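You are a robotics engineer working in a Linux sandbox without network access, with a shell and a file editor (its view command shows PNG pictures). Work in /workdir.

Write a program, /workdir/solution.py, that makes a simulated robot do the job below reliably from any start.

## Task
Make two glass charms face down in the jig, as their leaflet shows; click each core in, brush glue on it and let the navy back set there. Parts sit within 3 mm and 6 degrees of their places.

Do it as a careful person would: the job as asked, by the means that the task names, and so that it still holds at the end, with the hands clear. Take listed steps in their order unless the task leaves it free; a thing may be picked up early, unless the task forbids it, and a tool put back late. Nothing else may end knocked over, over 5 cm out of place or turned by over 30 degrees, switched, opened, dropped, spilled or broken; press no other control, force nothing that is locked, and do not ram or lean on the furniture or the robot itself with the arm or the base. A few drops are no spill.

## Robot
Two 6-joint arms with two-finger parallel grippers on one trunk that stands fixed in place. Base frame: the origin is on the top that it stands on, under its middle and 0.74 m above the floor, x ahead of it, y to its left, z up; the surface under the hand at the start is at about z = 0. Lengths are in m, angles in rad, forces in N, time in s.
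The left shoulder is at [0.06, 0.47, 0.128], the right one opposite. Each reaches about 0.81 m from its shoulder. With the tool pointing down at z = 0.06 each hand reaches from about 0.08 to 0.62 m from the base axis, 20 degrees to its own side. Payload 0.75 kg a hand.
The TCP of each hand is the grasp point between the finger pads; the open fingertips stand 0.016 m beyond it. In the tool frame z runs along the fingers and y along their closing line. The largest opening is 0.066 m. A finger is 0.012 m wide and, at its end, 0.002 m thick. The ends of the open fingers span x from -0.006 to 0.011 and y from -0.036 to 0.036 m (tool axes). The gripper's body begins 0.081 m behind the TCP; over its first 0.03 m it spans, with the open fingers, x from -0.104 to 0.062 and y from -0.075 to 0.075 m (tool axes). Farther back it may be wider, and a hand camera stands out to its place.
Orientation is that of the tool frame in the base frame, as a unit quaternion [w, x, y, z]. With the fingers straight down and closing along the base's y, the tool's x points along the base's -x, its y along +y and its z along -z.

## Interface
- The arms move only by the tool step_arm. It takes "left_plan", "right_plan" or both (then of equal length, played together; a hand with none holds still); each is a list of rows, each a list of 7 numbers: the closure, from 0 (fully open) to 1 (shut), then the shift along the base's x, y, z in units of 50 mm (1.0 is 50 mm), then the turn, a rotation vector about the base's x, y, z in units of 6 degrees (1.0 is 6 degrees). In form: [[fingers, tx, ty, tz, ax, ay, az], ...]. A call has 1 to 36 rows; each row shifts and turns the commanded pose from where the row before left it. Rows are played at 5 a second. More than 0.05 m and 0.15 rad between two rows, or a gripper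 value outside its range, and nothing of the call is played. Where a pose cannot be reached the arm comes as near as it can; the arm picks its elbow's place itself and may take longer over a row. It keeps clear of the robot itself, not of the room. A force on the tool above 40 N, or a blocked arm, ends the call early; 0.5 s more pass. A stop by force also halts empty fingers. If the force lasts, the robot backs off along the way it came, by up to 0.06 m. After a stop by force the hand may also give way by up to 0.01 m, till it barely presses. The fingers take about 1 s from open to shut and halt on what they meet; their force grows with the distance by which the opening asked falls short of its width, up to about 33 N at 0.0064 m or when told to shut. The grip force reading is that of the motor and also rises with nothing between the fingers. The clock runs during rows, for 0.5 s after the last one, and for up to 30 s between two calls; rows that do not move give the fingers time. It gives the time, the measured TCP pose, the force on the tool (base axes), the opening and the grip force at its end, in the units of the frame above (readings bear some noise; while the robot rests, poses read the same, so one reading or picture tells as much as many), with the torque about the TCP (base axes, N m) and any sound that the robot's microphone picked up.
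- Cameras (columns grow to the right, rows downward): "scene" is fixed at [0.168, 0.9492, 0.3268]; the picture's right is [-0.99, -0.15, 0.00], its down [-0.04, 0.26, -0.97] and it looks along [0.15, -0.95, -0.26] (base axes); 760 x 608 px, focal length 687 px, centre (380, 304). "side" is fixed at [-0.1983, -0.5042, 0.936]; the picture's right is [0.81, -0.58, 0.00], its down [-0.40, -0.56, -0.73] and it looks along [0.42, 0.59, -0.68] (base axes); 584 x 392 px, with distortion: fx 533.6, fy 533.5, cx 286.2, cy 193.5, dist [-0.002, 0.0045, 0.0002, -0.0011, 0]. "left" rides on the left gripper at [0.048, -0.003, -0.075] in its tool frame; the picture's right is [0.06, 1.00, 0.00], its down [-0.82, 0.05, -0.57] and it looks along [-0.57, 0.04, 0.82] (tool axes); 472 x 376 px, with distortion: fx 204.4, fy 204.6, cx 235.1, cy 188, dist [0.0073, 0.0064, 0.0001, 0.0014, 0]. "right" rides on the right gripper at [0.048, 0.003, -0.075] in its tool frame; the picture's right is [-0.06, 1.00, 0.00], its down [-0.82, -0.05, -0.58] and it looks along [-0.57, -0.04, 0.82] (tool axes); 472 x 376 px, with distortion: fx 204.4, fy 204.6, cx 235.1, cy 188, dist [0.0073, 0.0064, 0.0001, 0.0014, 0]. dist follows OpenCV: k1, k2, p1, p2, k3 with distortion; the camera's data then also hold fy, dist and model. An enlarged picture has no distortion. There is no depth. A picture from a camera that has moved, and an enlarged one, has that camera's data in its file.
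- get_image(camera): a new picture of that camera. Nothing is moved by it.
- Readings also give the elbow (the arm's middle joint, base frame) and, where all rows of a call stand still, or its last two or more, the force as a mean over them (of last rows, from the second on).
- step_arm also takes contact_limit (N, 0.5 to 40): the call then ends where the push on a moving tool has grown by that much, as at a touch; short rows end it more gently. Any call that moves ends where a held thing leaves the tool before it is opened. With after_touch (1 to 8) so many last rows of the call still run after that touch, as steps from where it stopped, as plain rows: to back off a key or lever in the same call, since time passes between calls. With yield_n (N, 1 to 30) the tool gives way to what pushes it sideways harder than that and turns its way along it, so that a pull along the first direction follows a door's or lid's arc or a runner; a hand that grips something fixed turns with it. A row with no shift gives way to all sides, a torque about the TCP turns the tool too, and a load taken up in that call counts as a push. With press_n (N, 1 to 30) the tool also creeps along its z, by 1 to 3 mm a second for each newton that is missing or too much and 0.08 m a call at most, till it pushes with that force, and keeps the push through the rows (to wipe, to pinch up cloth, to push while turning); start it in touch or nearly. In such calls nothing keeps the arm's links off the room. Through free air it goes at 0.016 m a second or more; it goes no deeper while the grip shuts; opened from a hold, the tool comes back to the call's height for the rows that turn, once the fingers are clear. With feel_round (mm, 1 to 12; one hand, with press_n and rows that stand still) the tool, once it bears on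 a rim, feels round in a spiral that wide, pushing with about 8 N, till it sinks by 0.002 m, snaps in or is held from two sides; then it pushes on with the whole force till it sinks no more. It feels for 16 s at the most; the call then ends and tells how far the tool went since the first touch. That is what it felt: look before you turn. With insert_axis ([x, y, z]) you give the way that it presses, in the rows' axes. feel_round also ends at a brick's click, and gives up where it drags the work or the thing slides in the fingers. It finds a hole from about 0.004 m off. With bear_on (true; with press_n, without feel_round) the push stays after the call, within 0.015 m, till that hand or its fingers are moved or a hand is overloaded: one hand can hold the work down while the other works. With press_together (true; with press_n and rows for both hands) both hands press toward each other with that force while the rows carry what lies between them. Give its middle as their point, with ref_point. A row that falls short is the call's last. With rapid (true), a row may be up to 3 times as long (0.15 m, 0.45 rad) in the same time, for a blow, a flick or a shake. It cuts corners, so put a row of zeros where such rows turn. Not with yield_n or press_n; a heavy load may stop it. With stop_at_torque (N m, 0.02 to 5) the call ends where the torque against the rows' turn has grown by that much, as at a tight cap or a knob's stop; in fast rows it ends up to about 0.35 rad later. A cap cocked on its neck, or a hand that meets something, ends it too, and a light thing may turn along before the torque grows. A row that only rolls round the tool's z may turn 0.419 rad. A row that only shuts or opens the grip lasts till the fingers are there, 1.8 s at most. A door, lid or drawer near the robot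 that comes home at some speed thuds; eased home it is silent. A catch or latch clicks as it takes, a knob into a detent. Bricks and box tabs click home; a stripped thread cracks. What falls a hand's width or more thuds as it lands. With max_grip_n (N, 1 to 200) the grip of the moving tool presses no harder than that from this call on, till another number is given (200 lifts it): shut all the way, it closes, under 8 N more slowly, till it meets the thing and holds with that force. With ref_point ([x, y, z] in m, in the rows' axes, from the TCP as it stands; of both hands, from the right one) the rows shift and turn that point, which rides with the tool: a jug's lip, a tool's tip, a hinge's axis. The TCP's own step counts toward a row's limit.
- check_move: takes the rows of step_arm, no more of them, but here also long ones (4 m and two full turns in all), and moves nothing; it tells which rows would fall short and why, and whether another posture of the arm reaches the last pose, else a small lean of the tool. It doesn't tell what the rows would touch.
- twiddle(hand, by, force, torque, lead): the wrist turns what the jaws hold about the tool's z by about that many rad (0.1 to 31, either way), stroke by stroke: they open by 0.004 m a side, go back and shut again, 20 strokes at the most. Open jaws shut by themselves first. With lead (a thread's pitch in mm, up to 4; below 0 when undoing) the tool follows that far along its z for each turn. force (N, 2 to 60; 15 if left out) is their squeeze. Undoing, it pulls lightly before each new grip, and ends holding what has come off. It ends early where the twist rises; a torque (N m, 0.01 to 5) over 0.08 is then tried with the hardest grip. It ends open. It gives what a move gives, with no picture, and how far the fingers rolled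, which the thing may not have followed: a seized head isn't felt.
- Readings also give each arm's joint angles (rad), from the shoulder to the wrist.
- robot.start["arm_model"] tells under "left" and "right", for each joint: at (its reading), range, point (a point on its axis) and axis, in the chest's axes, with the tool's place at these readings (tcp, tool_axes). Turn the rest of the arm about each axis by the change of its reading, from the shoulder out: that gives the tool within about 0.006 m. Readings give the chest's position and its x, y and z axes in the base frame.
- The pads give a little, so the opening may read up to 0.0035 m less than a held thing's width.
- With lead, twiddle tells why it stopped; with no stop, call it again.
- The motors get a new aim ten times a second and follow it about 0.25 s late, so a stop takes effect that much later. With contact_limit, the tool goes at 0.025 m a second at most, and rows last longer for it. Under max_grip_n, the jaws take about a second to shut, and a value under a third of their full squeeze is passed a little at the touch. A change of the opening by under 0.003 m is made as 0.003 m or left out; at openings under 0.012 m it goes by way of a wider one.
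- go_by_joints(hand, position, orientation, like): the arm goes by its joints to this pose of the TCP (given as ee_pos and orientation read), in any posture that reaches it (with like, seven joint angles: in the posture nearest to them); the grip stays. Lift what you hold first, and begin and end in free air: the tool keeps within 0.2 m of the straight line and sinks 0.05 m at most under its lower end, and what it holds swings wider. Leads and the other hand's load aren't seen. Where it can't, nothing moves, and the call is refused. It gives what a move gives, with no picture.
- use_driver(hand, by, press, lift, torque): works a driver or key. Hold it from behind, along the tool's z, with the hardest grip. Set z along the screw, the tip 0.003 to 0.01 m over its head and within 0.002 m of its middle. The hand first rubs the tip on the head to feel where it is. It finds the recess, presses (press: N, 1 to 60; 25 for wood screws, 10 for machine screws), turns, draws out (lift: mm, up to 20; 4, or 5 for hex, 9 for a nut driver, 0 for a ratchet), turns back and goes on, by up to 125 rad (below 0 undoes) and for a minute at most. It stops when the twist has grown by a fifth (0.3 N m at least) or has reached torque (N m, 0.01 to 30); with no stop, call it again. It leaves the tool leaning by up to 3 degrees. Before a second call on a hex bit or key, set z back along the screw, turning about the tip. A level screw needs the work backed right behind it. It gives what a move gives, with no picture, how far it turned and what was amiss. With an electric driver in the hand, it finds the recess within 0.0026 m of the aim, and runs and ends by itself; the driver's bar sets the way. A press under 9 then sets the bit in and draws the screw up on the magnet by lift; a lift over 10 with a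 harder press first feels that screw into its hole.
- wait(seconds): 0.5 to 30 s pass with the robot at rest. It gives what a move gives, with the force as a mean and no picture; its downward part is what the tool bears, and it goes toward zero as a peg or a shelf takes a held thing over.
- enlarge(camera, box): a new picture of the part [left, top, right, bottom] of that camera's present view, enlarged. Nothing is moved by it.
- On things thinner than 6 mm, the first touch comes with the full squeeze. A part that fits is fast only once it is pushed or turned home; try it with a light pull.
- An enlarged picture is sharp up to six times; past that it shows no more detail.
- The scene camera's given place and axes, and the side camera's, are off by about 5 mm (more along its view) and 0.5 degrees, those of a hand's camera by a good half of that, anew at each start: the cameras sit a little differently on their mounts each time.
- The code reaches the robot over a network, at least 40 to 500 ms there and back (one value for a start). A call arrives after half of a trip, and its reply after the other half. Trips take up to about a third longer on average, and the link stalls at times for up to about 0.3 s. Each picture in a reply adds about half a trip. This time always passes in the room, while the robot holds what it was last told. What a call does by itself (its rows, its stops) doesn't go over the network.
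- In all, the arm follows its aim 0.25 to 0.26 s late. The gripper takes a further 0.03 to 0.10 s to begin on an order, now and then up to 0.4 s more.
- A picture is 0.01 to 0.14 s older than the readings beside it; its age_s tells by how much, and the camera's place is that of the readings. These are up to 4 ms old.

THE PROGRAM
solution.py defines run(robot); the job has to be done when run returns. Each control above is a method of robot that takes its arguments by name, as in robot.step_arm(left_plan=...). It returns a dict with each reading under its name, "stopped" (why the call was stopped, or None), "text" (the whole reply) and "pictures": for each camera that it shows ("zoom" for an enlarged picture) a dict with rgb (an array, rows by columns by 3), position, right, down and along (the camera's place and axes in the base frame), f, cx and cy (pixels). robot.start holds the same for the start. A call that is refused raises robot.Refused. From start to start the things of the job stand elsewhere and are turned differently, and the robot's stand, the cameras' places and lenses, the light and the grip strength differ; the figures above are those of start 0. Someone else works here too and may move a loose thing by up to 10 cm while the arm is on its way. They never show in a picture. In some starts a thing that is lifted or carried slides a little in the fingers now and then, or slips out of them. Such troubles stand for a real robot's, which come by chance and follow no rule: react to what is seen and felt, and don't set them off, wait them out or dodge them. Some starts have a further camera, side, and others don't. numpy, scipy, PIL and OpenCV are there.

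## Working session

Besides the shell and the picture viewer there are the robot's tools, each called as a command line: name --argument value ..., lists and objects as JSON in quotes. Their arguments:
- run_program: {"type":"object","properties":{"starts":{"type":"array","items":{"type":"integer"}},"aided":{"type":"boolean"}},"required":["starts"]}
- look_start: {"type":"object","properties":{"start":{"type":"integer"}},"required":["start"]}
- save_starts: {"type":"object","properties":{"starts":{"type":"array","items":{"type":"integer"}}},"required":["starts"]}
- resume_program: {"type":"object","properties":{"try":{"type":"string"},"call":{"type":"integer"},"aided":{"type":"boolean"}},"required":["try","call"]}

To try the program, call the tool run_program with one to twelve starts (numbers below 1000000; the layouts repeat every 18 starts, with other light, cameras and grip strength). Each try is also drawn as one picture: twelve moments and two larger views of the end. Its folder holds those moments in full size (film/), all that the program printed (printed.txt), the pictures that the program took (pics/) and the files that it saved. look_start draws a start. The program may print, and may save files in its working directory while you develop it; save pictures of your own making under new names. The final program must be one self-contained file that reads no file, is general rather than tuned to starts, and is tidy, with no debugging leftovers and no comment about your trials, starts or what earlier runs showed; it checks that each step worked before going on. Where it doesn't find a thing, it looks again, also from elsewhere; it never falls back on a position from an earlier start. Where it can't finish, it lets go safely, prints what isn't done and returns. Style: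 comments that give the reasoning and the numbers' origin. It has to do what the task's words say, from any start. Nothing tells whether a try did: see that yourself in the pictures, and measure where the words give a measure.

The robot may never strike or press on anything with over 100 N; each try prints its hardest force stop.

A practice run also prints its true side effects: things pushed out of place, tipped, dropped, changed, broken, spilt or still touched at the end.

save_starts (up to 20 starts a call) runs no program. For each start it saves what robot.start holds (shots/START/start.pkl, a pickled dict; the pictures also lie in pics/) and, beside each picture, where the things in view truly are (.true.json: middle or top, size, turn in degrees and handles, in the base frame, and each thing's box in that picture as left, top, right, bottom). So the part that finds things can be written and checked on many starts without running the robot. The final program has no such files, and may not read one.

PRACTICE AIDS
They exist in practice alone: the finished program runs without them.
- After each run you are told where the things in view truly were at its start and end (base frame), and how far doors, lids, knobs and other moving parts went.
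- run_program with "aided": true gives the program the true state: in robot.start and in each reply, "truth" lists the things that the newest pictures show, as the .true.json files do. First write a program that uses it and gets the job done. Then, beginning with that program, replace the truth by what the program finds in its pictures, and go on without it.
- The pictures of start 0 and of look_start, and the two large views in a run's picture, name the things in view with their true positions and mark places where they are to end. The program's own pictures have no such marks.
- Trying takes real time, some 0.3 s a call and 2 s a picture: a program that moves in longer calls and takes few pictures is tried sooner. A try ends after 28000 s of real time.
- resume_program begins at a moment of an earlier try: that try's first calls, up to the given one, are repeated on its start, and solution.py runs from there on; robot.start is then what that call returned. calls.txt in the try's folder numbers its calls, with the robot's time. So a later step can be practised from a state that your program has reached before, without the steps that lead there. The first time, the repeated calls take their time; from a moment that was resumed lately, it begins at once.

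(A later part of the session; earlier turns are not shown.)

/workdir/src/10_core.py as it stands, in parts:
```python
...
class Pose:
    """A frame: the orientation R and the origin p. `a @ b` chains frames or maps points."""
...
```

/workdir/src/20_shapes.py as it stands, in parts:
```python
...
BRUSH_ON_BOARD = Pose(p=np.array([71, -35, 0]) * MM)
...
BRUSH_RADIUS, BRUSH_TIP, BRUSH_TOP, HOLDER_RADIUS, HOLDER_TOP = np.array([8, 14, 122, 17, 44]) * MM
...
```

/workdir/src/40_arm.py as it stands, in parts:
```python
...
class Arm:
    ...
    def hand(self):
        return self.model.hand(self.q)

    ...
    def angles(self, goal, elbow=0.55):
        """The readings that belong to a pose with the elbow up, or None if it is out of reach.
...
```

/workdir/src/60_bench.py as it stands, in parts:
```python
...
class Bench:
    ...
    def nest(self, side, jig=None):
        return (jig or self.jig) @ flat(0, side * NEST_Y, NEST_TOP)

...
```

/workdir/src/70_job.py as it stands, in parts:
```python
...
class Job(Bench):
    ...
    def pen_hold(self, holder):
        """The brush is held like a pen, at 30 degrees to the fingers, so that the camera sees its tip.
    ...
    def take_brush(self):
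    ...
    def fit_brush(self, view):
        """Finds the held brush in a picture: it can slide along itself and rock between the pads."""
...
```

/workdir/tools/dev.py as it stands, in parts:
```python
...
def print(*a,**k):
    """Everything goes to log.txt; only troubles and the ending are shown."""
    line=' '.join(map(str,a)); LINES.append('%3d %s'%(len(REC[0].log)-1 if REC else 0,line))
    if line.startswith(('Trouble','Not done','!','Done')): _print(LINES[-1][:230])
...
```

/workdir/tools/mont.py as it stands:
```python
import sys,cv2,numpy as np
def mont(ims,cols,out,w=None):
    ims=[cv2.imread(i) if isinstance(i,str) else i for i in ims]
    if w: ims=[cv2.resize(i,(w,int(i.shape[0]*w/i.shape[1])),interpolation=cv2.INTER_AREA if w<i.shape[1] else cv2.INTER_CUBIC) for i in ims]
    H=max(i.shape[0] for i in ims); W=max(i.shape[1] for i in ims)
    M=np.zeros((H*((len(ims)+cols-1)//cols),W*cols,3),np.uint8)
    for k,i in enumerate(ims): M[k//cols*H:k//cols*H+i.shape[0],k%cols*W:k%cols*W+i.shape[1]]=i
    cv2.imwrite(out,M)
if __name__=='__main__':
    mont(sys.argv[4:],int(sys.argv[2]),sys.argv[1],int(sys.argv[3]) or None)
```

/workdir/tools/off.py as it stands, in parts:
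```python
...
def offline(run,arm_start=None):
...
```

```bash
cd /workdir && cat src/10_core.py | sed -n 1,401p
```

```text
from itertools import product

import cv2
import numpy as np
from scipy.ndimage import distance_transform_edt, gaussian_filter1d, maximum_filter1d, uniform_filter1d
from scipy.spatial.transform import Rotation

MM = 0.001
DEG = np.pi / 180
X, Y, Z = np.eye(3)


# ---------------------------------------------------------------- geometry

def unit(v):
    v = np.asarray(v, float)
    return v / np.linalg.norm(v, axis=-1, keepdims=True)


def wrap(angle):
    return (angle + np.pi) % (2 * np.pi) - np.pi


def turn(vector):
    """The rotation matrix of a rotation vector."""
    return cv2.Rodrigues(np.array(vector, float))[0]


def turn_between(first, second):
    """The rotation vector, in base axes, that takes one orientation to another."""
    return Rotation.from_matrix(second @ first.T).as_rotvec()


class Pose:
    """A frame: the orientation R and the origin p. `a @ b` chains frames or maps points."""

    def __init__(self, R=np.eye(3), p=(0, 0, 0)):
        self.R, self.p = R, np.array(p, float)

    def __matmul__(self, other):
        if isinstance(other, Pose):
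            return Pose(self.R @ other.R, self.R @ other.p + self.p)
        return np.asarray(other) @ self.R.T + self.p

    def inverse(self):
        return Pose(self.R.T, -self.R.T @ self.p)

    def shifted(self, by):
        return Pose(self.R, self.p + by)

    def nudged(self, x):
        """Shifted by x[:3] and turned about its own origin by x[3:], both in base axes."""
        return Pose(turn(x[3:]) @ self.R, self.p + x[:3])

    @property
    def yaw(self):
        return np.arctan2(self.R[1, 0], self.R[0, 0])

    @property
    def slant(self):
        return np.arccos(np.clip(self.R[2, 2], -1, 1))


def flat(x, y, z, yaw=0.0):
    return Pose(turn(Z * yaw), (x, y, z))


def pointing(yaw, lean):
    """The tool's orientation: fingers down, leaning by `lean` toward the heading `yaw`.

    The closing line stays level, and the hand camera is on the side opposite to `yaw`.
    """
    return turn(Z * yaw) @ turn(-Y * lean) @ np.diag([-1.0, 1, -1])


def least_squares(misfit, sigma, softness, start=None, rounds=5):
    """Gauss-Newton with a prior of width `sigma` about zero.

    Misfits beyond `softness` count less and less (Cauchy), as they are mostly wrong matches.
    """
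    sigma = np.asarray(sigma, float)
    x = np.zeros(len(sigma)) if start is None else start / sigma
    for _ in range(rounds):
        r = misfit(x * sigma)
        J = np.stack([misfit((x + 1e-3 * e) * sigma) - r for e in np.eye(len(x))], 1) / 1e-3
        step = np.zeros(len(x))
        for _ in range(3):
            w = 1 / (1 + ((r + J @ step) / softness) ** 2) / softness ** 2
            H = J.T @ (w[:, None] * J) + np.eye(len(x))
            step = -np.linalg.solve(H, J.T @ (w * r) + x)
        x = x + step
    return x * sigma


class Chain:
    """The six joints of an arm, from robot.start["arm_model"]."""

    def __init__(self, start, hand):
        model, chest = start["arm_model"][hand], np.array(start["chest position"])
        ranges = np.array(model["range"])
        self.used = ranges[:, 1] > ranges[:, 0]
        self.low, self.high = ranges[self.used].T
        self.at = np.array(model["at"])[self.used]
        self.points = np.array(model["point"])[self.used] + chest
        self.axes = unit(np.array(model["axis"])[self.used])
        self.tool = Pose(Rotation.from_matrix(np.array(model["tool_axes"]).T).as_matrix(),
                         model["tcp"] + chest)

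    def links(self, q):
        """The tool's pose, and each joint's axis and point, at the angles q."""
        frame, axes, points = Pose(), [], []
        for axis, point, angle in zip(self.axes, self.points, q - self.at):
            axes.append(frame.R @ axis)
            points.append(frame @ point)
            R = turn(axis * angle)
            frame = frame @ Pose(R, point - R @ point)
        return frame @ self.tool, np.array(axes), np.array(points)

    def forward(self, q):
        return self.links(q)[0]

    def inverse(self, goal, q):
        """The angles near q that put the tool at `goal`, or None if there are none."""
        q = np.array(q, float)
        for _ in range(40):
            tool, axes, points = self.links(q)
            error = np.r_[goal.p - tool.p, turn_between(tool.R, goal.R)]
            if np.abs(error).max() < 1e-6:
                return q
            J = np.vstack([np.cross(axes, tool.p - points).T, axes.T])
            step = np.linalg.solve(J.T @ J + 1e-6 * np.eye(6), J.T @ error)
            q += step / max(1, np.abs(step).max() / 0.3)
        return None

    def refined(self, tool, q):
        """Read angles are rounded more coarsely than the read pose; this makes them agree."""
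        finer = self.inverse(tool, q)
        return q if finer is None else finer


class Model:
    """Where the hand and its camera truly are when the motors read certain angles.

    The readings are wrong by a constant angle at each joint, the arm's foot isn't quite level
    and the camera sits a little off its mount. `errors` holds the camera's shift and turn (6),
    the angles of joints 2 to 6 and the foot's tilt (2). An error of joint 1 would turn
    everything alike, so it doesn't matter.
    """
    # The robot's description gives about 3 mm and 0.3 degrees for the camera, and up to
    # 6 degrees for the hand; most of that arises in the three light wrist joints.
    SPREAD = np.r_[[3 * MM] * 3, [0.4 * DEG] * 3, [0.4 * DEG] * 2, [3 * DEG] * 3, [0.5 * DEG] * 2]

    def __init__(self, start):
        self.chain = Chain(start, "left")
        self.given_mount = self.chain.tool.inverse() @ given_pose(start["pictures"]["left"])
        self.set(np.zeros(len(self.SPREAD)))

    def set(self, errors):
        pivot, tilt = self.chain.points[0], turn([*errors[11:13], 0])
        self.mount = self.given_mount.nudged(errors[:6])
        self.offsets = np.r_[0, errors[6:11]]
        self.foot = Pose(tilt, pivot - tilt @ pivot)

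    def hand(self, q):
        return self.foot @ self.chain.forward(q + self.offsets)

    def camera(self, q):
        return self.hand(q) @ self.mount


def given_pose(picture):
    axes = np.array([picture["right"], picture["down"], picture["along"]]).T
    return Pose(Rotation.from_matrix(axes).as_matrix(), picture["position"])


# ---------------------------------------------------------------- pictures

def box_around(whole, camera, point, width):
    """The part of a camera's whole picture that shows so wide a stretch around a point."""
    size, local = np.array(np.shape(whole["rgb"])[1::-1], float), camera.inverse() @ point
    box = size * np.clip(whole["f"] * width / local[2] / size[1], 1 / 6, 1)
    middle = [whole["cx"], whole["cy"]] + whole["f"] * local[:2] / local[2]
    corner = np.clip(middle - box / 2, 0, size - box)
    return np.r_[corner, corner + box].tolist()


class Photo:
    """One picture, less its lens's distortion and some of its grain."""

    def __init__(self, picture):
        self.f = picture["f"]
        # The given centre counts from the picture's corner, arrays from the first pixel's middle.
        self.centre = np.array([picture["cx"], picture["cy"]]) - 0.5
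        rgb = np.asarray(picture["rgb"])
        if "dist" in picture:
            lens = np.array([[self.f, 0, self.centre[0]], [0, self.f, self.centre[1]], [0, 0, 1]])
            given = lens.copy()
            given[1, 1] = picture["fy"]
            rgb = cv2.undistort(rgb, given, np.array(picture["dist"], float), None, lens)
        self.rgb = cv2.GaussianBlur(rgb.astype(np.float32), (0, 0), 0.9)
        self.size = np.array(rgb.shape[1::-1])

    def pixels(self, camera, points):
        local = (points - camera.p) @ camera.R
        return self.centre + self.f * local[..., :2] / np.maximum(local[..., 2:], 5 * MM)

    def sample(self, uv):
        uv = uv.astype(np.float32)
        return cv2.remap(self.rgb, uv[..., 0], uv[..., 1], cv2.INTER_CUBIC,
                         borderMode=cv2.BORDER_REPLICATE).clip(0, 255)

    def inside(self, uv, margin=8):
        return ((uv > margin) & (uv < self.size - 1 - margin)).all(-1)


class SceneView(Photo):
    """A picture of the fixed camera, whose place is reckoned in the frame of what it looks at."""

    def __init__(self, picture, frame):
        super().__init__(picture)
        self.camera, self.free = frame.inverse() @ given_pose(picture), self.inside


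class View(Photo):
    """A picture of the hand camera, with the joint angles and the opening it was taken at."""

    def __init__(self, picture, model, q, gap):
        super().__init__(picture)
        self.model, self.gap = model, gap
        self.q = model.chain.refined(given_pose(picture) @ model.given_mount.inverse(), q)

    @property
    def camera(self):
        return self.model.camera(self.q)

    def free(self, uv, margin=1.5 * MM):
        """Which of these pixels lie in the picture and are not behind a finger."""
        free = self.inside(uv)
        for side in (-1, 1):
            corners = self.pixels(self.model.mount, finger_corners(side, self.gap))
            # The finger fills the angle that its three outline edges enclose.
            middle, hidden = (corners[0] + corners[3]) / 2, True
            for a, b in zip(corners[:-1], corners[1:]):
                across = unit([b[1] - a[1], a[0] - b[0]])
                across *= np.sign((middle - a) @ across)
                hidden = hidden & ((uv - a) @ across > -margin * self.f / 0.1)
            free &= ~hidden
        return free


class Outline:
    """Points on the edges of a thing, in its own frame.

    Each has the edge's direction, a direction across it, and the change of log colour
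    expected when crossing that way (zero for any change). Such ratios don't depend on
    exposure or colour cast.
    """

    def __init__(self, points, along, across, change):
        self.columns = [np.broadcast_to(np.array(c, float), np.shape(points))
                        for c in (points, along, across, change)]
        self.points, self.along, self.across, self.change = self.columns

    def __add__(self, other):
        return Outline(*map(np.concatenate, zip(self.columns, other.columns)))

    def __getitem__(self, chosen):
        return Outline(*(column[chosen] for column in self.columns))

    def __len__(self):
        return len(self.points)

    def placed(self, pose):
        return Outline(pose @ self.points, self.along @ pose.R.T, self.across @ pose.R.T, self.change)

    def facing(self, eye):
        """How much the wall under each point faces the eye, from -1 to 1."""
        return (unit(eye - self.points) * self.across).sum(1)


def spokes(count):
    angles = np.arange(count) * 2 * np.pi / count
    return np.stack([np.cos(angles), np.sin(angles), 0 * angles], 1)


def circle(radius, z, change, count=72):
    out = spokes(count)
    return Outline(radius * out + z * Z, np.cross(Z, out), out, change)


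def segment(a, b, across, change, count):
    share = np.linspace(0.1, 0.9, count)[:, None]
    return Outline(a + share * (b - a), unit(b - a), across, change)


class Matches:
    """For each point of an outline, the edge that a picture shows within `reach` pixels."""
    FAINT = 0.045     # a relative change of colour that mere grain can make

    def __init__(self, view, camera, outline, reach, masked=True):
        uv = view.pixels(camera, outline.points)
        seen = view.free(uv) if masked else view.inside(uv)
        if seen.sum() < 6:
            raise Unseen()
        outline, uv = outline[seen], uv[seen]
        along = unit(view.pixels(camera, outline.points + 1e-4 * outline.along) - uv)
        normals = along[:, ::-1] * [1, -1]
        across = view.pixels(camera, outline.points + 1e-4 * outline.across) - uv
        normals *= np.where((normals * across).sum(1) < 0, -1, 1)[:, None]
        steps = np.arange(-reach - 1.5, reach + 1.6, 0.5)
        line = uv[:, None] + steps[:, None] * normals[:, None]
        # Averaging along the edge takes out the grain.
        colours = sum(view.sample(line + k * along[:, None]) for k in (-1.5, 0, 1.5)) / 3
        level = uniform_filter1d(colours, 17, axis=1, mode="nearest")[:, 2:-2] + 10
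        change = (colours[:, 4:] - colours[:, :-4]) / level
        length = np.linalg.norm(outline.change, axis=1)[:, None]
        score = np.where(length > 0, (change * outline.change[:, None]).sum(2) / (length + 1e-9),
                         0.6 * np.linalg.norm(change, axis=2))
        steps = steps[2:-2]
        peak = (score[:, 1:-1] >= score[:, :-2]) & (score[:, 1:-1] >= score[:, 2:])
        weighed = score[:, 1:-1] * peak * np.exp(-0.5 * (steps[1:-1] / reach) ** 2)
        k, rows = weighed.argmax(1) + 1, np.arange(len(uv))
        before, best, after = (score[rows, k + i] for i in (-1, 0, 1))
        self.found = weighed.max(1) > self.FAINT
        self.shift = self.found * (steps[k] + 0.25 * (before - after) / np.minimum(before - 2 * best + after, -1e-9))
        self.view, self.points, self.uv, self.normals = view, outline.points, uv, normals
        self.steps, self.profile = steps, score.clip(0)

    def moved(self, camera):
        """How many pixels the points move across their edges with another pose of the camera."""
        return ((self.view.pixels(camera, self.points) - self.uv) * self.normals).sum(1)

    def misfit(self, camera):
        return (self.moved(camera) - self.shift) * self.found

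    def votes(self, moved, blur, contrast):
        """For each row of point shifts, the sum of the edge strengths that they land on."""
        profile = maximum_filter1d(np.tanh(self.profile / contrast), 1 + 2 * int(blur), axis=1)
        profile = np.pad(gaussian_filter1d(profile, blur, axis=1), ((0, 0), (1, 1)))
        at = np.clip(np.round((moved - self.steps[0]) * 2).astype(int) + 1, 0, profile.shape[1] - 1)
        return profile[np.arange(len(profile)), at].sum(1)


class Unseen(Exception):
    """Too little of an outline lies in a picture."""


def spread(across, up, tilt, yaw=0.0):
    """How far off a guess may be: mm sideways and up, degrees of tilt and of turn."""
    return np.array([across * MM, across * MM, up * MM, tilt * DEG, tilt * DEG, yaw * DEG]) + 1e-6


class Fit:
    """The pose near `guess` at which a thing's outline lies on the edges in the views.

    `outline` gives the edges that are sharp from an eye's place. Many trial poses vote first,
    so that a pattern or a neighbour's edge can't lead astray; least squares then finish.
    `support` is the share of the outline that has an edge at the end. Edges of more than
    `contrast` count alike.
    """
    TRIALS = np.random.default_rng(0).normal(size=(2500, 6))

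    def __init__(self, views, outline, guess, doubt, axes=np.eye(3), contrast=0.2):
        self.cameras, self.pose, self.support, self.matches = [v.camera for v in views], guess, 0.0, []
        self.views, self.outline, self.contrast = views, outline, contrast
        basis = np.kron(np.eye(2), axes) * doubt
        self.posed = lambda x: guess.nudged(basis @ x)
        try:
            x = self.vote(self.vote(self.vote(np.zeros(6), 1), 0.35), 0.12)
            for reach in (4, 2.5):
                self.match(x, reach)
                x = least_squares(self.misfit, np.ones(6), reach / 4, x, 2)
        except Unseen:
            return
        self.pose = self.posed(x)
        self.on_edge = np.concatenate([m.found for m in self.matches]) & (np.abs(self.misfit(x)) < 1.2)
        self.support = self.on_edge.mean()

    def eyes(self, x):
        back = self.posed(x).inverse()
        return [back @ camera for camera in self.cameras]

    def match(self, x, reach):
        self.matches = [Matches(view, eye, self.outline(eye.p), reach) for view, eye in zip(self.views, self.eyes(x))]

    def misfit(self, x):
        return np.concatenate([m.misfit(eye) for m, eye in zip(self.matches, self.eyes(x))])

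    def vote(self, x, width):
        def slopes():
            ahead = [self.eyes(x + 0.01 * e) for e in np.eye(6)]
            return [np.stack([m.moved(eyes[i]) for eyes in ahead]) / 0.01 for i, m in enumerate(self.matches)]
        self.match(x, 1)
        scatter = width * max(np.linalg.norm(s, axis=0).max() for s in slopes())
        if scatter < 0.7:
            return x
        self.match(x, np.ceil(2.5 * scatter) + 1)
        trials = width * self.TRIALS
        votes = sum(m.votes(trials @ s, max(scatter / 4, 1), self.contrast) for m, s in zip(self.matches, slopes()))
        votes /= sum(len(m.points) for m in self.matches)
        return x + trials[np.argmax(votes - 0.008 * ((x + trials) ** 2).sum(1))]
```

save_starts --starts '[96,97]'

```text
shots/96: start.pkl, pics/000_scene.true.json, pics/000_right.true.json, pics/000_left.true.json, pics/000_side.true.json
shots/97: start.pkl, pics/000_scene.true.json, pics/000_right.true.json, pics/000_left.true.json, pics/000_side.true.json
```

```bash
cd /workdir && cat src/20_shapes.py; ls runs/104_start97/pics | grep png | tr '\n' ' '; 
```

```text
# ---------------------------------------------------------------- shapes
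# Lengths are measured from pictures of the things, in mm.

LIGHTER = np.ones(3)

# A finger's inner face in the tool frame, y counted outward from half the opening: a point
# 25 mm up its back, the two corners of its tip, and a point 25 mm up its front.
FINGER = np.array([[13.4, 13.0, -10.1], [8.6, -0.1, 14.9], [-1.35, -0.1, 15.05], [-10.25, 2.3, -9.95]]) * MM
FINGER_END = 1.8 * MM    # thickness of the tip
PAD_CORNER, PAD_WIDTH = np.array([9.3, 0, 15.8]) * MM, 11 * MM    # the corner on the camera's side
FINGERTIPS = PAD_CORNER - PAD_WIDTH / 2 * X                       # the middle of their ends

NEST_Y = 40 * MM         # the nests' middles along the jig
NEST_TOP = 20 * MM
BOARD_TOP = 8 * MM
BOARD_BORDER, TABLE_BORDER = 4.6 * MM, 6.6 * MM     # the wood round a board's mat and round the grey top


def finger_corners(side, gap):
    return (FINGER + Y * gap / 2) * [1, side, 1]


def grip_point(lean, height):
    """The middle of the pads at this height over their lowest corner, in the tool frame."""
    back = min(height / max(np.sin(abs(lean)), 1e-6), PAD_WIDTH) / 2
    up = (height - back * np.sin(abs(lean))) / np.cos(lean)
    return PAD_CORNER - [back if lean >= 0 else PAD_WIDTH - back, 0, up]


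def finger_points(gap):
    """Points on the fingers' last 25 mm, in the tool frame."""
    half = gap / 2 / MM
    rings = [(15.8, -1.7, 9.5, 2), (11, -3.5, 10, 4.2), (5, -5.5, 11, 7), (-10, -10.5, 13.5, 13)]
    return np.array([(x, side * (half + y), z) for z, front, back, thick in rings for side in (-1, 1)
                     for x in np.linspace(front, back, 4) for y in (0, thick)]) * MM


# The gripper's body (from the robot's description and pictures): the fingers' roots, the rail
# that they run on and, across that, the two camera brackets.
BODY_POINTS = np.array(
    [(x, y, -45) for x in (-20, 28) for y in np.linspace(-60, 60, 7)]
    + [(x, y, z) for x in np.linspace(-34, 36, 4) for y in np.linspace(-75, 75, 9) for z in (-81, -108, -135)]
    + [(x, y, -115) for x in (-20, 28) for y in (-105, 105)]
    + [(x, y, z) for x in (-115, -95, -75, -55, 50, 65) for y in (-32, 0, 32) for z in (-81, -108, -135)]) * MM


def finger_outline(gap):
    edges = []
    for side in (-1, 1):
        back, near, far, front = finger_corners(side, gap)
        edges += [segment(near + side * FINGER_END * Y, back, X, LIGHTER, 16),
                  segment(near, far, -side * Y, LIGHTER, 12),
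                  segment(far, front, -side * Y, LIGHTER, 16)]
    return sum(edges[1:], edges[0])


def jig_outline(eye, empty=True):
    """The jig's edges that turn away from the eye: there no wall or shadow lies beside them."""
    edges = []
    for side in (-1, 1):
        nest = Pose(p=side * NEST_Y * Y)
        rim = circle(29.8 * MM, 19.5 * MM, -LIGHTER, 90).placed(nest)
        edges.append(rim[rim.facing(eye) < -0.05])
        if empty:
            hole = circle(16.35 * MM, 20.4 * MM, LIGHTER, 60).placed(nest)
            edges.append(hole[hole.facing(eye) > 0.05])
    corners = np.array([[1, 1, 1], [-1, 1, 1], [-1, -1, 1], [1, -1, 1]]) * [39.9, 79.9, 11.0] * MM
    for a, b in zip(corners, np.roll(corners, -1, 0)):
        edge = segment(a, b, np.cross(unit(b - a), Z), [-0.1, 0.5, 0.8], 24)   # brown to grey
        passing = edge.points + (eye - edge.points) * (NEST_TOP - a[2]) / (eye[2] - a[2])
        clear = np.hypot(passing[:, 0], np.abs(passing[:, 1]) - NEST_Y) > 32 * MM
        edges.append(edge[clear & (edge.facing(eye) < -0.03)])
    return sum(edges[1:], edges[0])


def board_outline(eye):
    """Where a board's green mat meets its wooden border."""
    corners = np.array([[1, 1, 1], [-1, 1, 1], [-1, -1, 1], [1, -1, 1]]) * [103, 65.3, 8] * MM
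    edges = [segment(a, b, np.cross(unit(b - a), Z), [1, 0.6, 0.3], 20)
             for a, b in zip(corners, np.roll(corners, -1, 0))]
    return sum(edges[1:], edges[0])


def ledge_outline(border):
    """Where the redder border of a board or of the table begins, to both sides of a disc."""
    left, right = (segment(border * X + side * 22 * MM * Y, border * X + side * 42 * MM * Y, -X, [1, 0, -1], 20)
                   for side in (-1, 1))
    return lambda eye: left + right


BEZEL_RADIUS, BEZEL_HEIGHT, BEZEL_MOUTH, BEZEL_LIP = np.array([21.5, 7.8, 20.12, 17.2]) * MM
TAB_TOP = 7.3 * MM
PINS = 24.3 * MM * spokes(8)[1::2]     # around each nest; they leave a bezel 0.8 mm of play


def passing(points, eye, z):
    """How far from the z axis the lines of sight to these points cross the height z."""
    at = points + (eye - points) * (z - points[:, 2:]) / (eye[2] - points[:, 2:])
    return np.hypot(at[:, 0], at[:, 1])


def rim_outline(eye):
    """Both edges of a bezel's top. Polished brass is bright or dark as the light falls."""
    return circle(BEZEL_RADIUS, BEZEL_HEIGHT, 0, 96) + circle(BEZEL_MOUTH, BEZEL_HEIGHT, 0, 96)


class Part:
    """A kind of round part. Its frame is in the middle of its wall's foot.

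    `seat` is the frame's height over the nest when the part is in place, and `stand` its place
    on the left board; the right board is the mirror image. `to_brass` is the change of colour
    from its face to the bezel around it.
    """
    dome, contrast = 0.0, 0.2
    force = 4                 # a card buckles under a hard grip

    def __init__(self, name, radius, height, seat, stand=(0, 0, 0), to_brass=0):
        self.name, self.radius, self.height, self.seat = name, radius * MM, height * MM, seat * MM
        self.stand, self.face = np.array(stand) * MM, circle(self.radius, self.height, to_brass, 96)
        self.points = self.radius * spokes(24) + self.height * Z

    def place(self, side):
        return self.stand * [1, side, 1]

    def outline(self, eye):
        """The far half of the top edge and the near half of the foot."""
        top, foot = circle(self.radius, self.height, 0), circle(self.radius, 0, 0)
        return top[top.facing(eye) < 0] + foot[foot.facing(eye) > 0]

    def in_bezel(self, pose):
        """Its outline in a bezel's frame, less what the bezel's wall hides."""
        face = self.face.placed(pose)
        return lambda eye: face[(face.points[:, 2] > BEZEL_HEIGHT)
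                                | (passing(face.points, eye, BEZEL_HEIGHT) < BEZEL_MOUTH - 0.3 * MM)]


class Bezel(Part):
    """The brass ring. Its x axis runs along its tab."""
    force = 12

    def __init__(self):
        super().__init__("bezel", BEZEL_RADIUS / MM, BEZEL_HEIGHT / MM, 0)
        tab = np.array([(27, 0), (33, -5), (33, 5), (38, -4), (38, 4), (40.5, 0)]) * MM
        self.points = np.vstack([self.points, np.c_[tab, [TAB_TOP] * len(tab)]])

    def outline(self, eye):
        foot, lip = circle(BEZEL_RADIUS, 0, 0), circle(BEZEL_LIP, 1.2 * MM, 0)
        return (rim_outline(eye) + foot[passing(foot.points, eye, BEZEL_HEIGHT) > BEZEL_RADIUS + 0.5 * MM]
                + lip[passing(lip.points, eye, BEZEL_HEIGHT) < BEZEL_MOUTH - 0.5 * MM])


class Glass(Part):
    """Clear but for a pale ring at its rim; its dome hangs under its frame."""
    dome, contrast = 5 * MM, 0.06

    def __init__(self):
        super().__init__("glass", 19, 2, 1.3, (-75, 35, 19))
        # Against the brass the ring looks 0.2 mm wider than it does in the open.
        self.face = (circle(19.2 * MM, self.height, (0.1, -0.2, -1), 96)
                     + circle(18.1 * MM, self.height, (0, 0.4, 1), 96))

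    def outline(self, eye):
        return super().outline(eye) + circle(17.9 * MM, self.height, 0)


class Back(Part):
    """Its sharpest edge is where the navy print ends, just inside the pale cut edge."""

    def __init__(self):
        super().__init__("back", 19, 1, 8, (77, -35, 18))
        self.face = circle(18.75 * MM, self.height, LIGHTER, 96)

    def outline(self, eye):
        return self.face


BEZEL, GLASS, BACK = Bezel(), Glass(), Back()
PICTURE = Part("picture", 19, 1, 3.5, (5, -35, 18), (-0.3, -0.6, -1))
CORE = Part("core", 18.9, 3, 6, (5, 35, 18), (-1, -1, -0.6))      # it sinks by 1 mm when it clicks
DISCS = [GLASS, PICTURE, CORE, BACK]
CARDS = [PICTURE, BACK]     # each has a plain face and a printed one

# The brush and its holder share a frame while it stands there: on the table under their middle.
BRUSH_ON_BOARD = Pose(p=np.array([71, -35, 0]) * MM)
SAMPLE_ON_BOARD = Pose(p=np.array([70, 35, 0]) * MM)     # a finished charm, at the same place on the left
SAMPLE_PICTURE = 14 * MM     # the height of its picture, which lies like one on a stand turned over about y
BRUSH_GRIP = 70 * MM
BRUSH_RADIUS, BRUSH_TIP, BRUSH_TOP, HOLDER_RADIUS, HOLDER_TOP = np.array([8, 14, 122, 17, 44]) * MM


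def flanks(eye, low, high):
    """The two straight edges of an upright cylinder or cone; its ends are (radius, height)."""
    angle, half = np.arctan2(eye[1], eye[0]), np.arccos(low[0] / np.hypot(eye[0], eye[1]))
    left, right = (segment(low[0] * out + low[1] * Z, high[0] * out + high[1] * Z, out, 0, 24)
                   for out in (turn(Z * (angle + half)) @ X, turn(Z * (angle - half)) @ X))
    return left + right


def band(eye, radius, z, change):
    """The near half of a ring at which an upright cylinder changes colour, going up."""
    ring = circle(radius, z, change, 48)
    ring = ring[ring.facing(eye) > 0.3]
    return Outline(ring.points, ring.along, Z, change)


def holder_outline(eye):
    foot, top = circle(HOLDER_RADIUS, 8 * MM, [-0.2, 1, 0.8]), circle(HOLDER_RADIUS, HOLDER_TOP, 0)
    sight = unit((top.points - eye)[:, :2])
    beside_brush = np.abs(sight[:, 0] * eye[1] - sight[:, 1] * eye[0]) > BRUSH_RADIUS + 1.5 * MM
    return (foot[foot.facing(eye) > 0] + top[beside_brush | (top.facing(eye) > 0)]
            + flanks(eye, (HOLDER_RADIUS, 8 * MM), (HOLDER_RADIUS, HOLDER_TOP)))


def standing_brush_outline(eye):
    """The blue handle with its pale label."""
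    return (flanks(eye, (8.1 * MM, HOLDER_TOP), (8.1 * MM, BRUSH_TOP))
            + band(eye, 8.15 * MM, 62.1 * MM, [1, 0.6, 0.3]))


def held_brush_outline(eye):
    """Below the fingers: the label's end, the blue handle, the golden ferrule and the grey bristles."""
    bristles, ferrule, neck, shoulder, label = np.array(
        [[3.35, 18.2], [3.45, 25.1], [4.5, 38.1], [7.95, 41.5], [8.05, 62.1]]) * MM
    return (flanks(eye, bristles, ferrule) + flanks(eye, ferrule, neck) + flanks(eye, shoulder, label)
            + band(eye, *ferrule, [0.2, 0, -1]) + band(eye, *neck, [-1, -0.3, 0.7]) + band(eye, *label, [1, 0.6, 0.3]))
000_left.png 000_right.png 000_scene.png 000_side.png 003_left.png 006_left.png 008_left.png 011_left.png 013_left.png 016_left.png 019_zoom.png 021_zoom.png 024_zoom.png 026_zoom.png 029_zoom.png 031_zoom.png 034_zoom.png 036_zoom.png 039_zoom.png 041_zoom.png 044_zoom.png 046_zoom.png 047_zoom.png 050_zoom.png 052_zoom.png 058_zoom.png 070_zoom.png 071_zoom.png 082_zoom.png 084_zoom.png 087_zoom.png 114_left.png 116_left.png 118_left.png 120_left.png 122_left.png 125_left.png 128_zoom.png 131_zoom.png 136_zoom.png 153_zoom.png 154_zoom.png 166_zoom.png 170_zoom.png 183_zoom.png 192_zoom.png 197_zoom.png 209_zoom.png 211_zoom.png 216_zoom.png 228_zoom.png 240_zoom.png 245_zoom.png 255_zoom.png 265_zoom.png 269_zoom.png 280_zoom.png 282_zoom.png 284_zoom.png 288_zoom.png 297_zoom.png 301_zoom.png 310_zoom.png 314_zoom.png 324_zoom.png 334_zoom.png 348_zoom.png 358_zoom.png 367_zoom.png 379_zoom.png 389_zoom.png 411_zoom.png 416_zoom.png 423_zoom.png 428_zoom.png 440_zoom.png 442_zoom.png 444_zoom.png 448_zoom.png 457_zoom.png 460_zoom.png 462_left.png 464_left.png 466_left.png 468_left.png 470_left.png 472_left.png 474_zoom.png 476_zoom.png 478_zoom.png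 480_zoom.png 538_left.png 540_left.png 542_left.png 544_left.png 546_left.png 548_left.png 555_zoom.png 572_zoom.png 588_zoom.png 590_zoom.png 592_left.png 594_left.png 596_left.png 598_left.png 600_left.png 602_left.png 605_zoom.png 607_zoom.png 609_zoom.png 611_zoom.png 646_left.png 648_left.png 650_left.png 652_left.png 654_left.png 656_left.png 662_zoom.png 680_zoom.png 701_zoom.png 710_zoom.png 746_zoom.png 750_zoom.png 
```

```bash
cd /workdir && head -c 1500 runs/104_start97/calls.txt; echo; grep -n "" runs/104_start97/calls.txt | sed -n '690,760p' | cut -c1-200
```

```text
1 0.9 s step_arm
2 4.0 s step_arm
3 4.4 s get_image
4 6.3 s step_arm
5 6.7 s get_image
6 9.2 s step_arm
7 9.5 s get_image
8 11.4 s step_arm
9 11.8 s get_image
10 13.5 s step_arm
11 13.9 s get_image
12 16.6 s step_arm
13 17.0 s get_image
14 23.0 s step_arm
15 23.4 s enlarge
16 27.4 s step_arm
17 27.8 s enlarge
18 30.9 s step_arm
19 31.3 s enlarge
20 33.9 s step_arm
21 34.2 s enlarge
22 37.9 s step_arm
23 38.2 s enlarge
24 41.6 s step_arm
25 42.0 s enlarge
26 45.5 s step_arm
27 45.8 s enlarge
28 48.9 s step_arm
29 49.3 s enlarge
30 52.1 s step_arm
31 52.5 s enlarge
32 55.9 s step_arm
33 56.3 s enlarge
34 59.9 s step_arm
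35 60.3 s enlarge
36 62.5 s step_arm
37 62.9 s enlarge
38 63.8 s enlarge
39 72.8 s step_arm
40 73.2 s enlarge
41 76.1 s step_arm
42 76.4 s enlarge
43 80.2 s step_arm
44 81.3 s step_arm
45 86.2 s step_arm
46 86.6 s enlarge
47 88.0 s step_arm
48 92.9 s step_arm
49 97.8 s step_arm
50 99.9 s step_arm
51 102.4 s step_arm
52 105.1 s step_arm
53 106.1 s step_arm
54 111.0 s step_arm
55 111.4 s enlarge
56 112.0 s enlarge
57 117.1 s step_arm
58 122.0 s step_arm
59 124.5 s step_arm
60 126.2 s step_arm
61 128.7 s step_arm
62 130.3 s step_arm
63 132.2 s step_arm
64 132.6 s enlarge
65 135.3 s step_arm
66 135.8 s enlarge
67 138.4 s step_arm
68 138.8 s enlarge
69 150.8 s step_arm
70 152.5 s step_arm
71 153.6 s step_arm
72 158.5 s step_arm
73 163.4 s step_arm
74 168.3 s step_arm
75 170.0 s step_arm
76 171.5 s step_arm
77 173.0 s step_arm
78 174.4 s step_arm
79 175.9 s step_arm
8
```

```bash
cd /workdir && cat > tools/c1.py <<'E'
from off import *
J,V,N=offline('104_start97'); arm=J.arm
ims=[]
for stand,helds in [(379,[389,411,416]),(701,[710,746,750])]:
    v=V(stand,.05); arm.look=lambda *a:v
    J.hover=lambda g:None; arm.shift=lambda *a,**k:None; arm.rise=lambda *a:None
    def settle(point,place,within):
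        R=J.pen_hold(J.boards[-1]@BRUSH_ON_BOARD); arm.q=arm.angles(Pose(R,place-R@point))
    arm.settle=settle; arm.shut=lambda f:setattr(arm,'gap',.015)
    ims.append(v.raw)
    J.take_brush()
    print('held', J.brush.R[:,2].round(2), (J.brush@(BRUSH_TIP*Z)*1e3).round(1))
    for h in helds:
        w=V(h,.0145); ims.append(w.raw)
        try: J.fit_brush(w)
        except Trouble as e: print(e)
        print(h,'held', J.brush.R[:,2].round(2), (J.brush@(BRUSH_TIP*Z)*1e3).round(1), 'tip at', (arm.hand@J.brush@(BRUSH_TIP*Z)-J.nest(1).p)*1e3)
cv2.imwrite('/tmp/c1.png',np.vstack([np.hstack([cv2.resize(i,(472,376)) for i in ims[k:k+4]]) for k in (0,4)])[:,:,::-1])
E
cd /workdir && PYTHONPATH=tools python tools/c1.py 2>&1 | tail -30
```

```text
Traceback (most recent call last):
  File "/workdir/tools/c1.py", line 1, in <module>
    from off import *
  File "/workdir/tools/off.py", line 2, in <module>
    from lib import *
  File "/workdir/tools/lib.py", line 3, in <module>
    from mont import mont
  File "/workdir/tools/mont.py", line 1, in <module>
    import sys,cv2,numpy as np
ModuleNotFoundError: No module named 'cv2'
```

View /tmp/c1.png

```text
The path /tmp/c1.png does not exist. Please provide a valid path.
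```

```bash
cd /workdir && echo $PYTHONPATH; python tools/c1.py 2>&1 | tail -30
```

```text
  brush lean 30
  holder [-0.41 -0.12 -1.25] 0.89
  standing 0.77 1
held [-0.49 -0.   -0.87] [30.3  0.  52.9]
  brush tip moved [0.41 0.05 3.36] 0.87
389 held [-0.55  0.01 -0.84] [30.7  0.1 56.3] tip at [ 3.6  -2.43 24.09]
  brush tip moved [-0.02 -0.33  0.7 ] 0.83
411 held [-0.55  0.02 -0.83] [30.7 -0.3 57. ] tip at [ 5.84 -6.21 30.58]
  brush tip moved [-0.15 -0.06  0.07] 0.85
416 held [-0.55  0.02 -0.83] [30.5 -0.3 57. ] tip at [  47.26 -294.53   42.55]
  brush lean 30
  holder [-0.93  4.25 -1.23] 0.89
  standing 0.69 2
held [-0.47 -0.   -0.88] [29.5  0.  53.4]
  brush tip moved [-2.46 -0.09  0.37] 0.81
710 held [-0.44  0.   -0.9 ] [27.  -0.1 53.7] tip at [ 2.19 -3.34 27.44]
  brush tip moved [-11.42   0.69   6.45] 0.73
746 held [-0.19 -0.01 -0.98] [15.6  0.6 60.2] tip at [ 14.73 -15.91  33.49]
  brush tip moved [-0.45  0.16  0.59] 0.74
750 held [-0.19 -0.01 -0.98] [15.1  0.8 60.8] tip at [  52.44 -299.19   35.32]
```

View /tmp/c1.png

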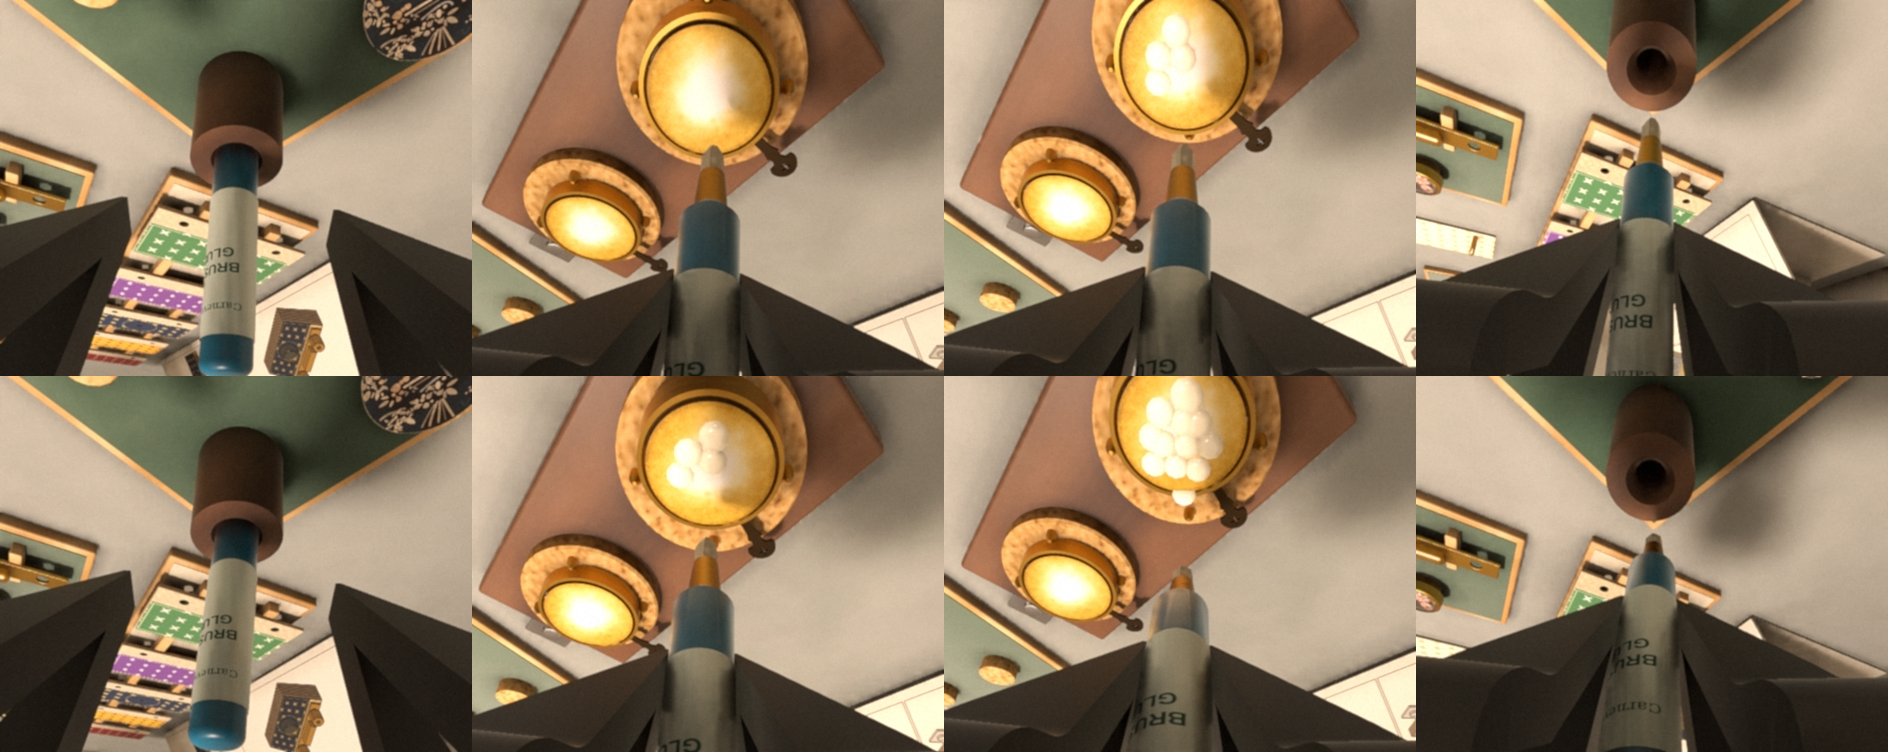

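```bash
cd /workdir && P=runs/104_start97/pics; Q=runs/104_start96/pics; ls $Q | grep png | tr '\n' ' ' | tail -c 400; python tools/mont.py /tmp/m.png 4 472 $P/{428,440,442,444,448,457,460,474}_zoom.png $Q/{538,54*,55*,56*}_zoom.png
```

```text
_zoom.png 419_zoom.png 423_zoom.png 434_zoom.png 437_zoom.png 445_zoom.png 462_zoom.png 477_zoom.png 486_zoom.png 509_zoom.png 513_zoom.png 519_zoom.png 524_zoom.png 538_zoom.png 540_zoom.png 542_zoom.png 546_zoom.png 558_zoom.png 562_zoom.png 570_zoom.png 583_zoom.png 595_zoom.png 600_zoom.png 611_zoom.png 636_zoom.png 641_zoom.png 647_zoom.png 651_zoom.png 668_zoom.png 682_zoom.png 694_zoom.png 
```

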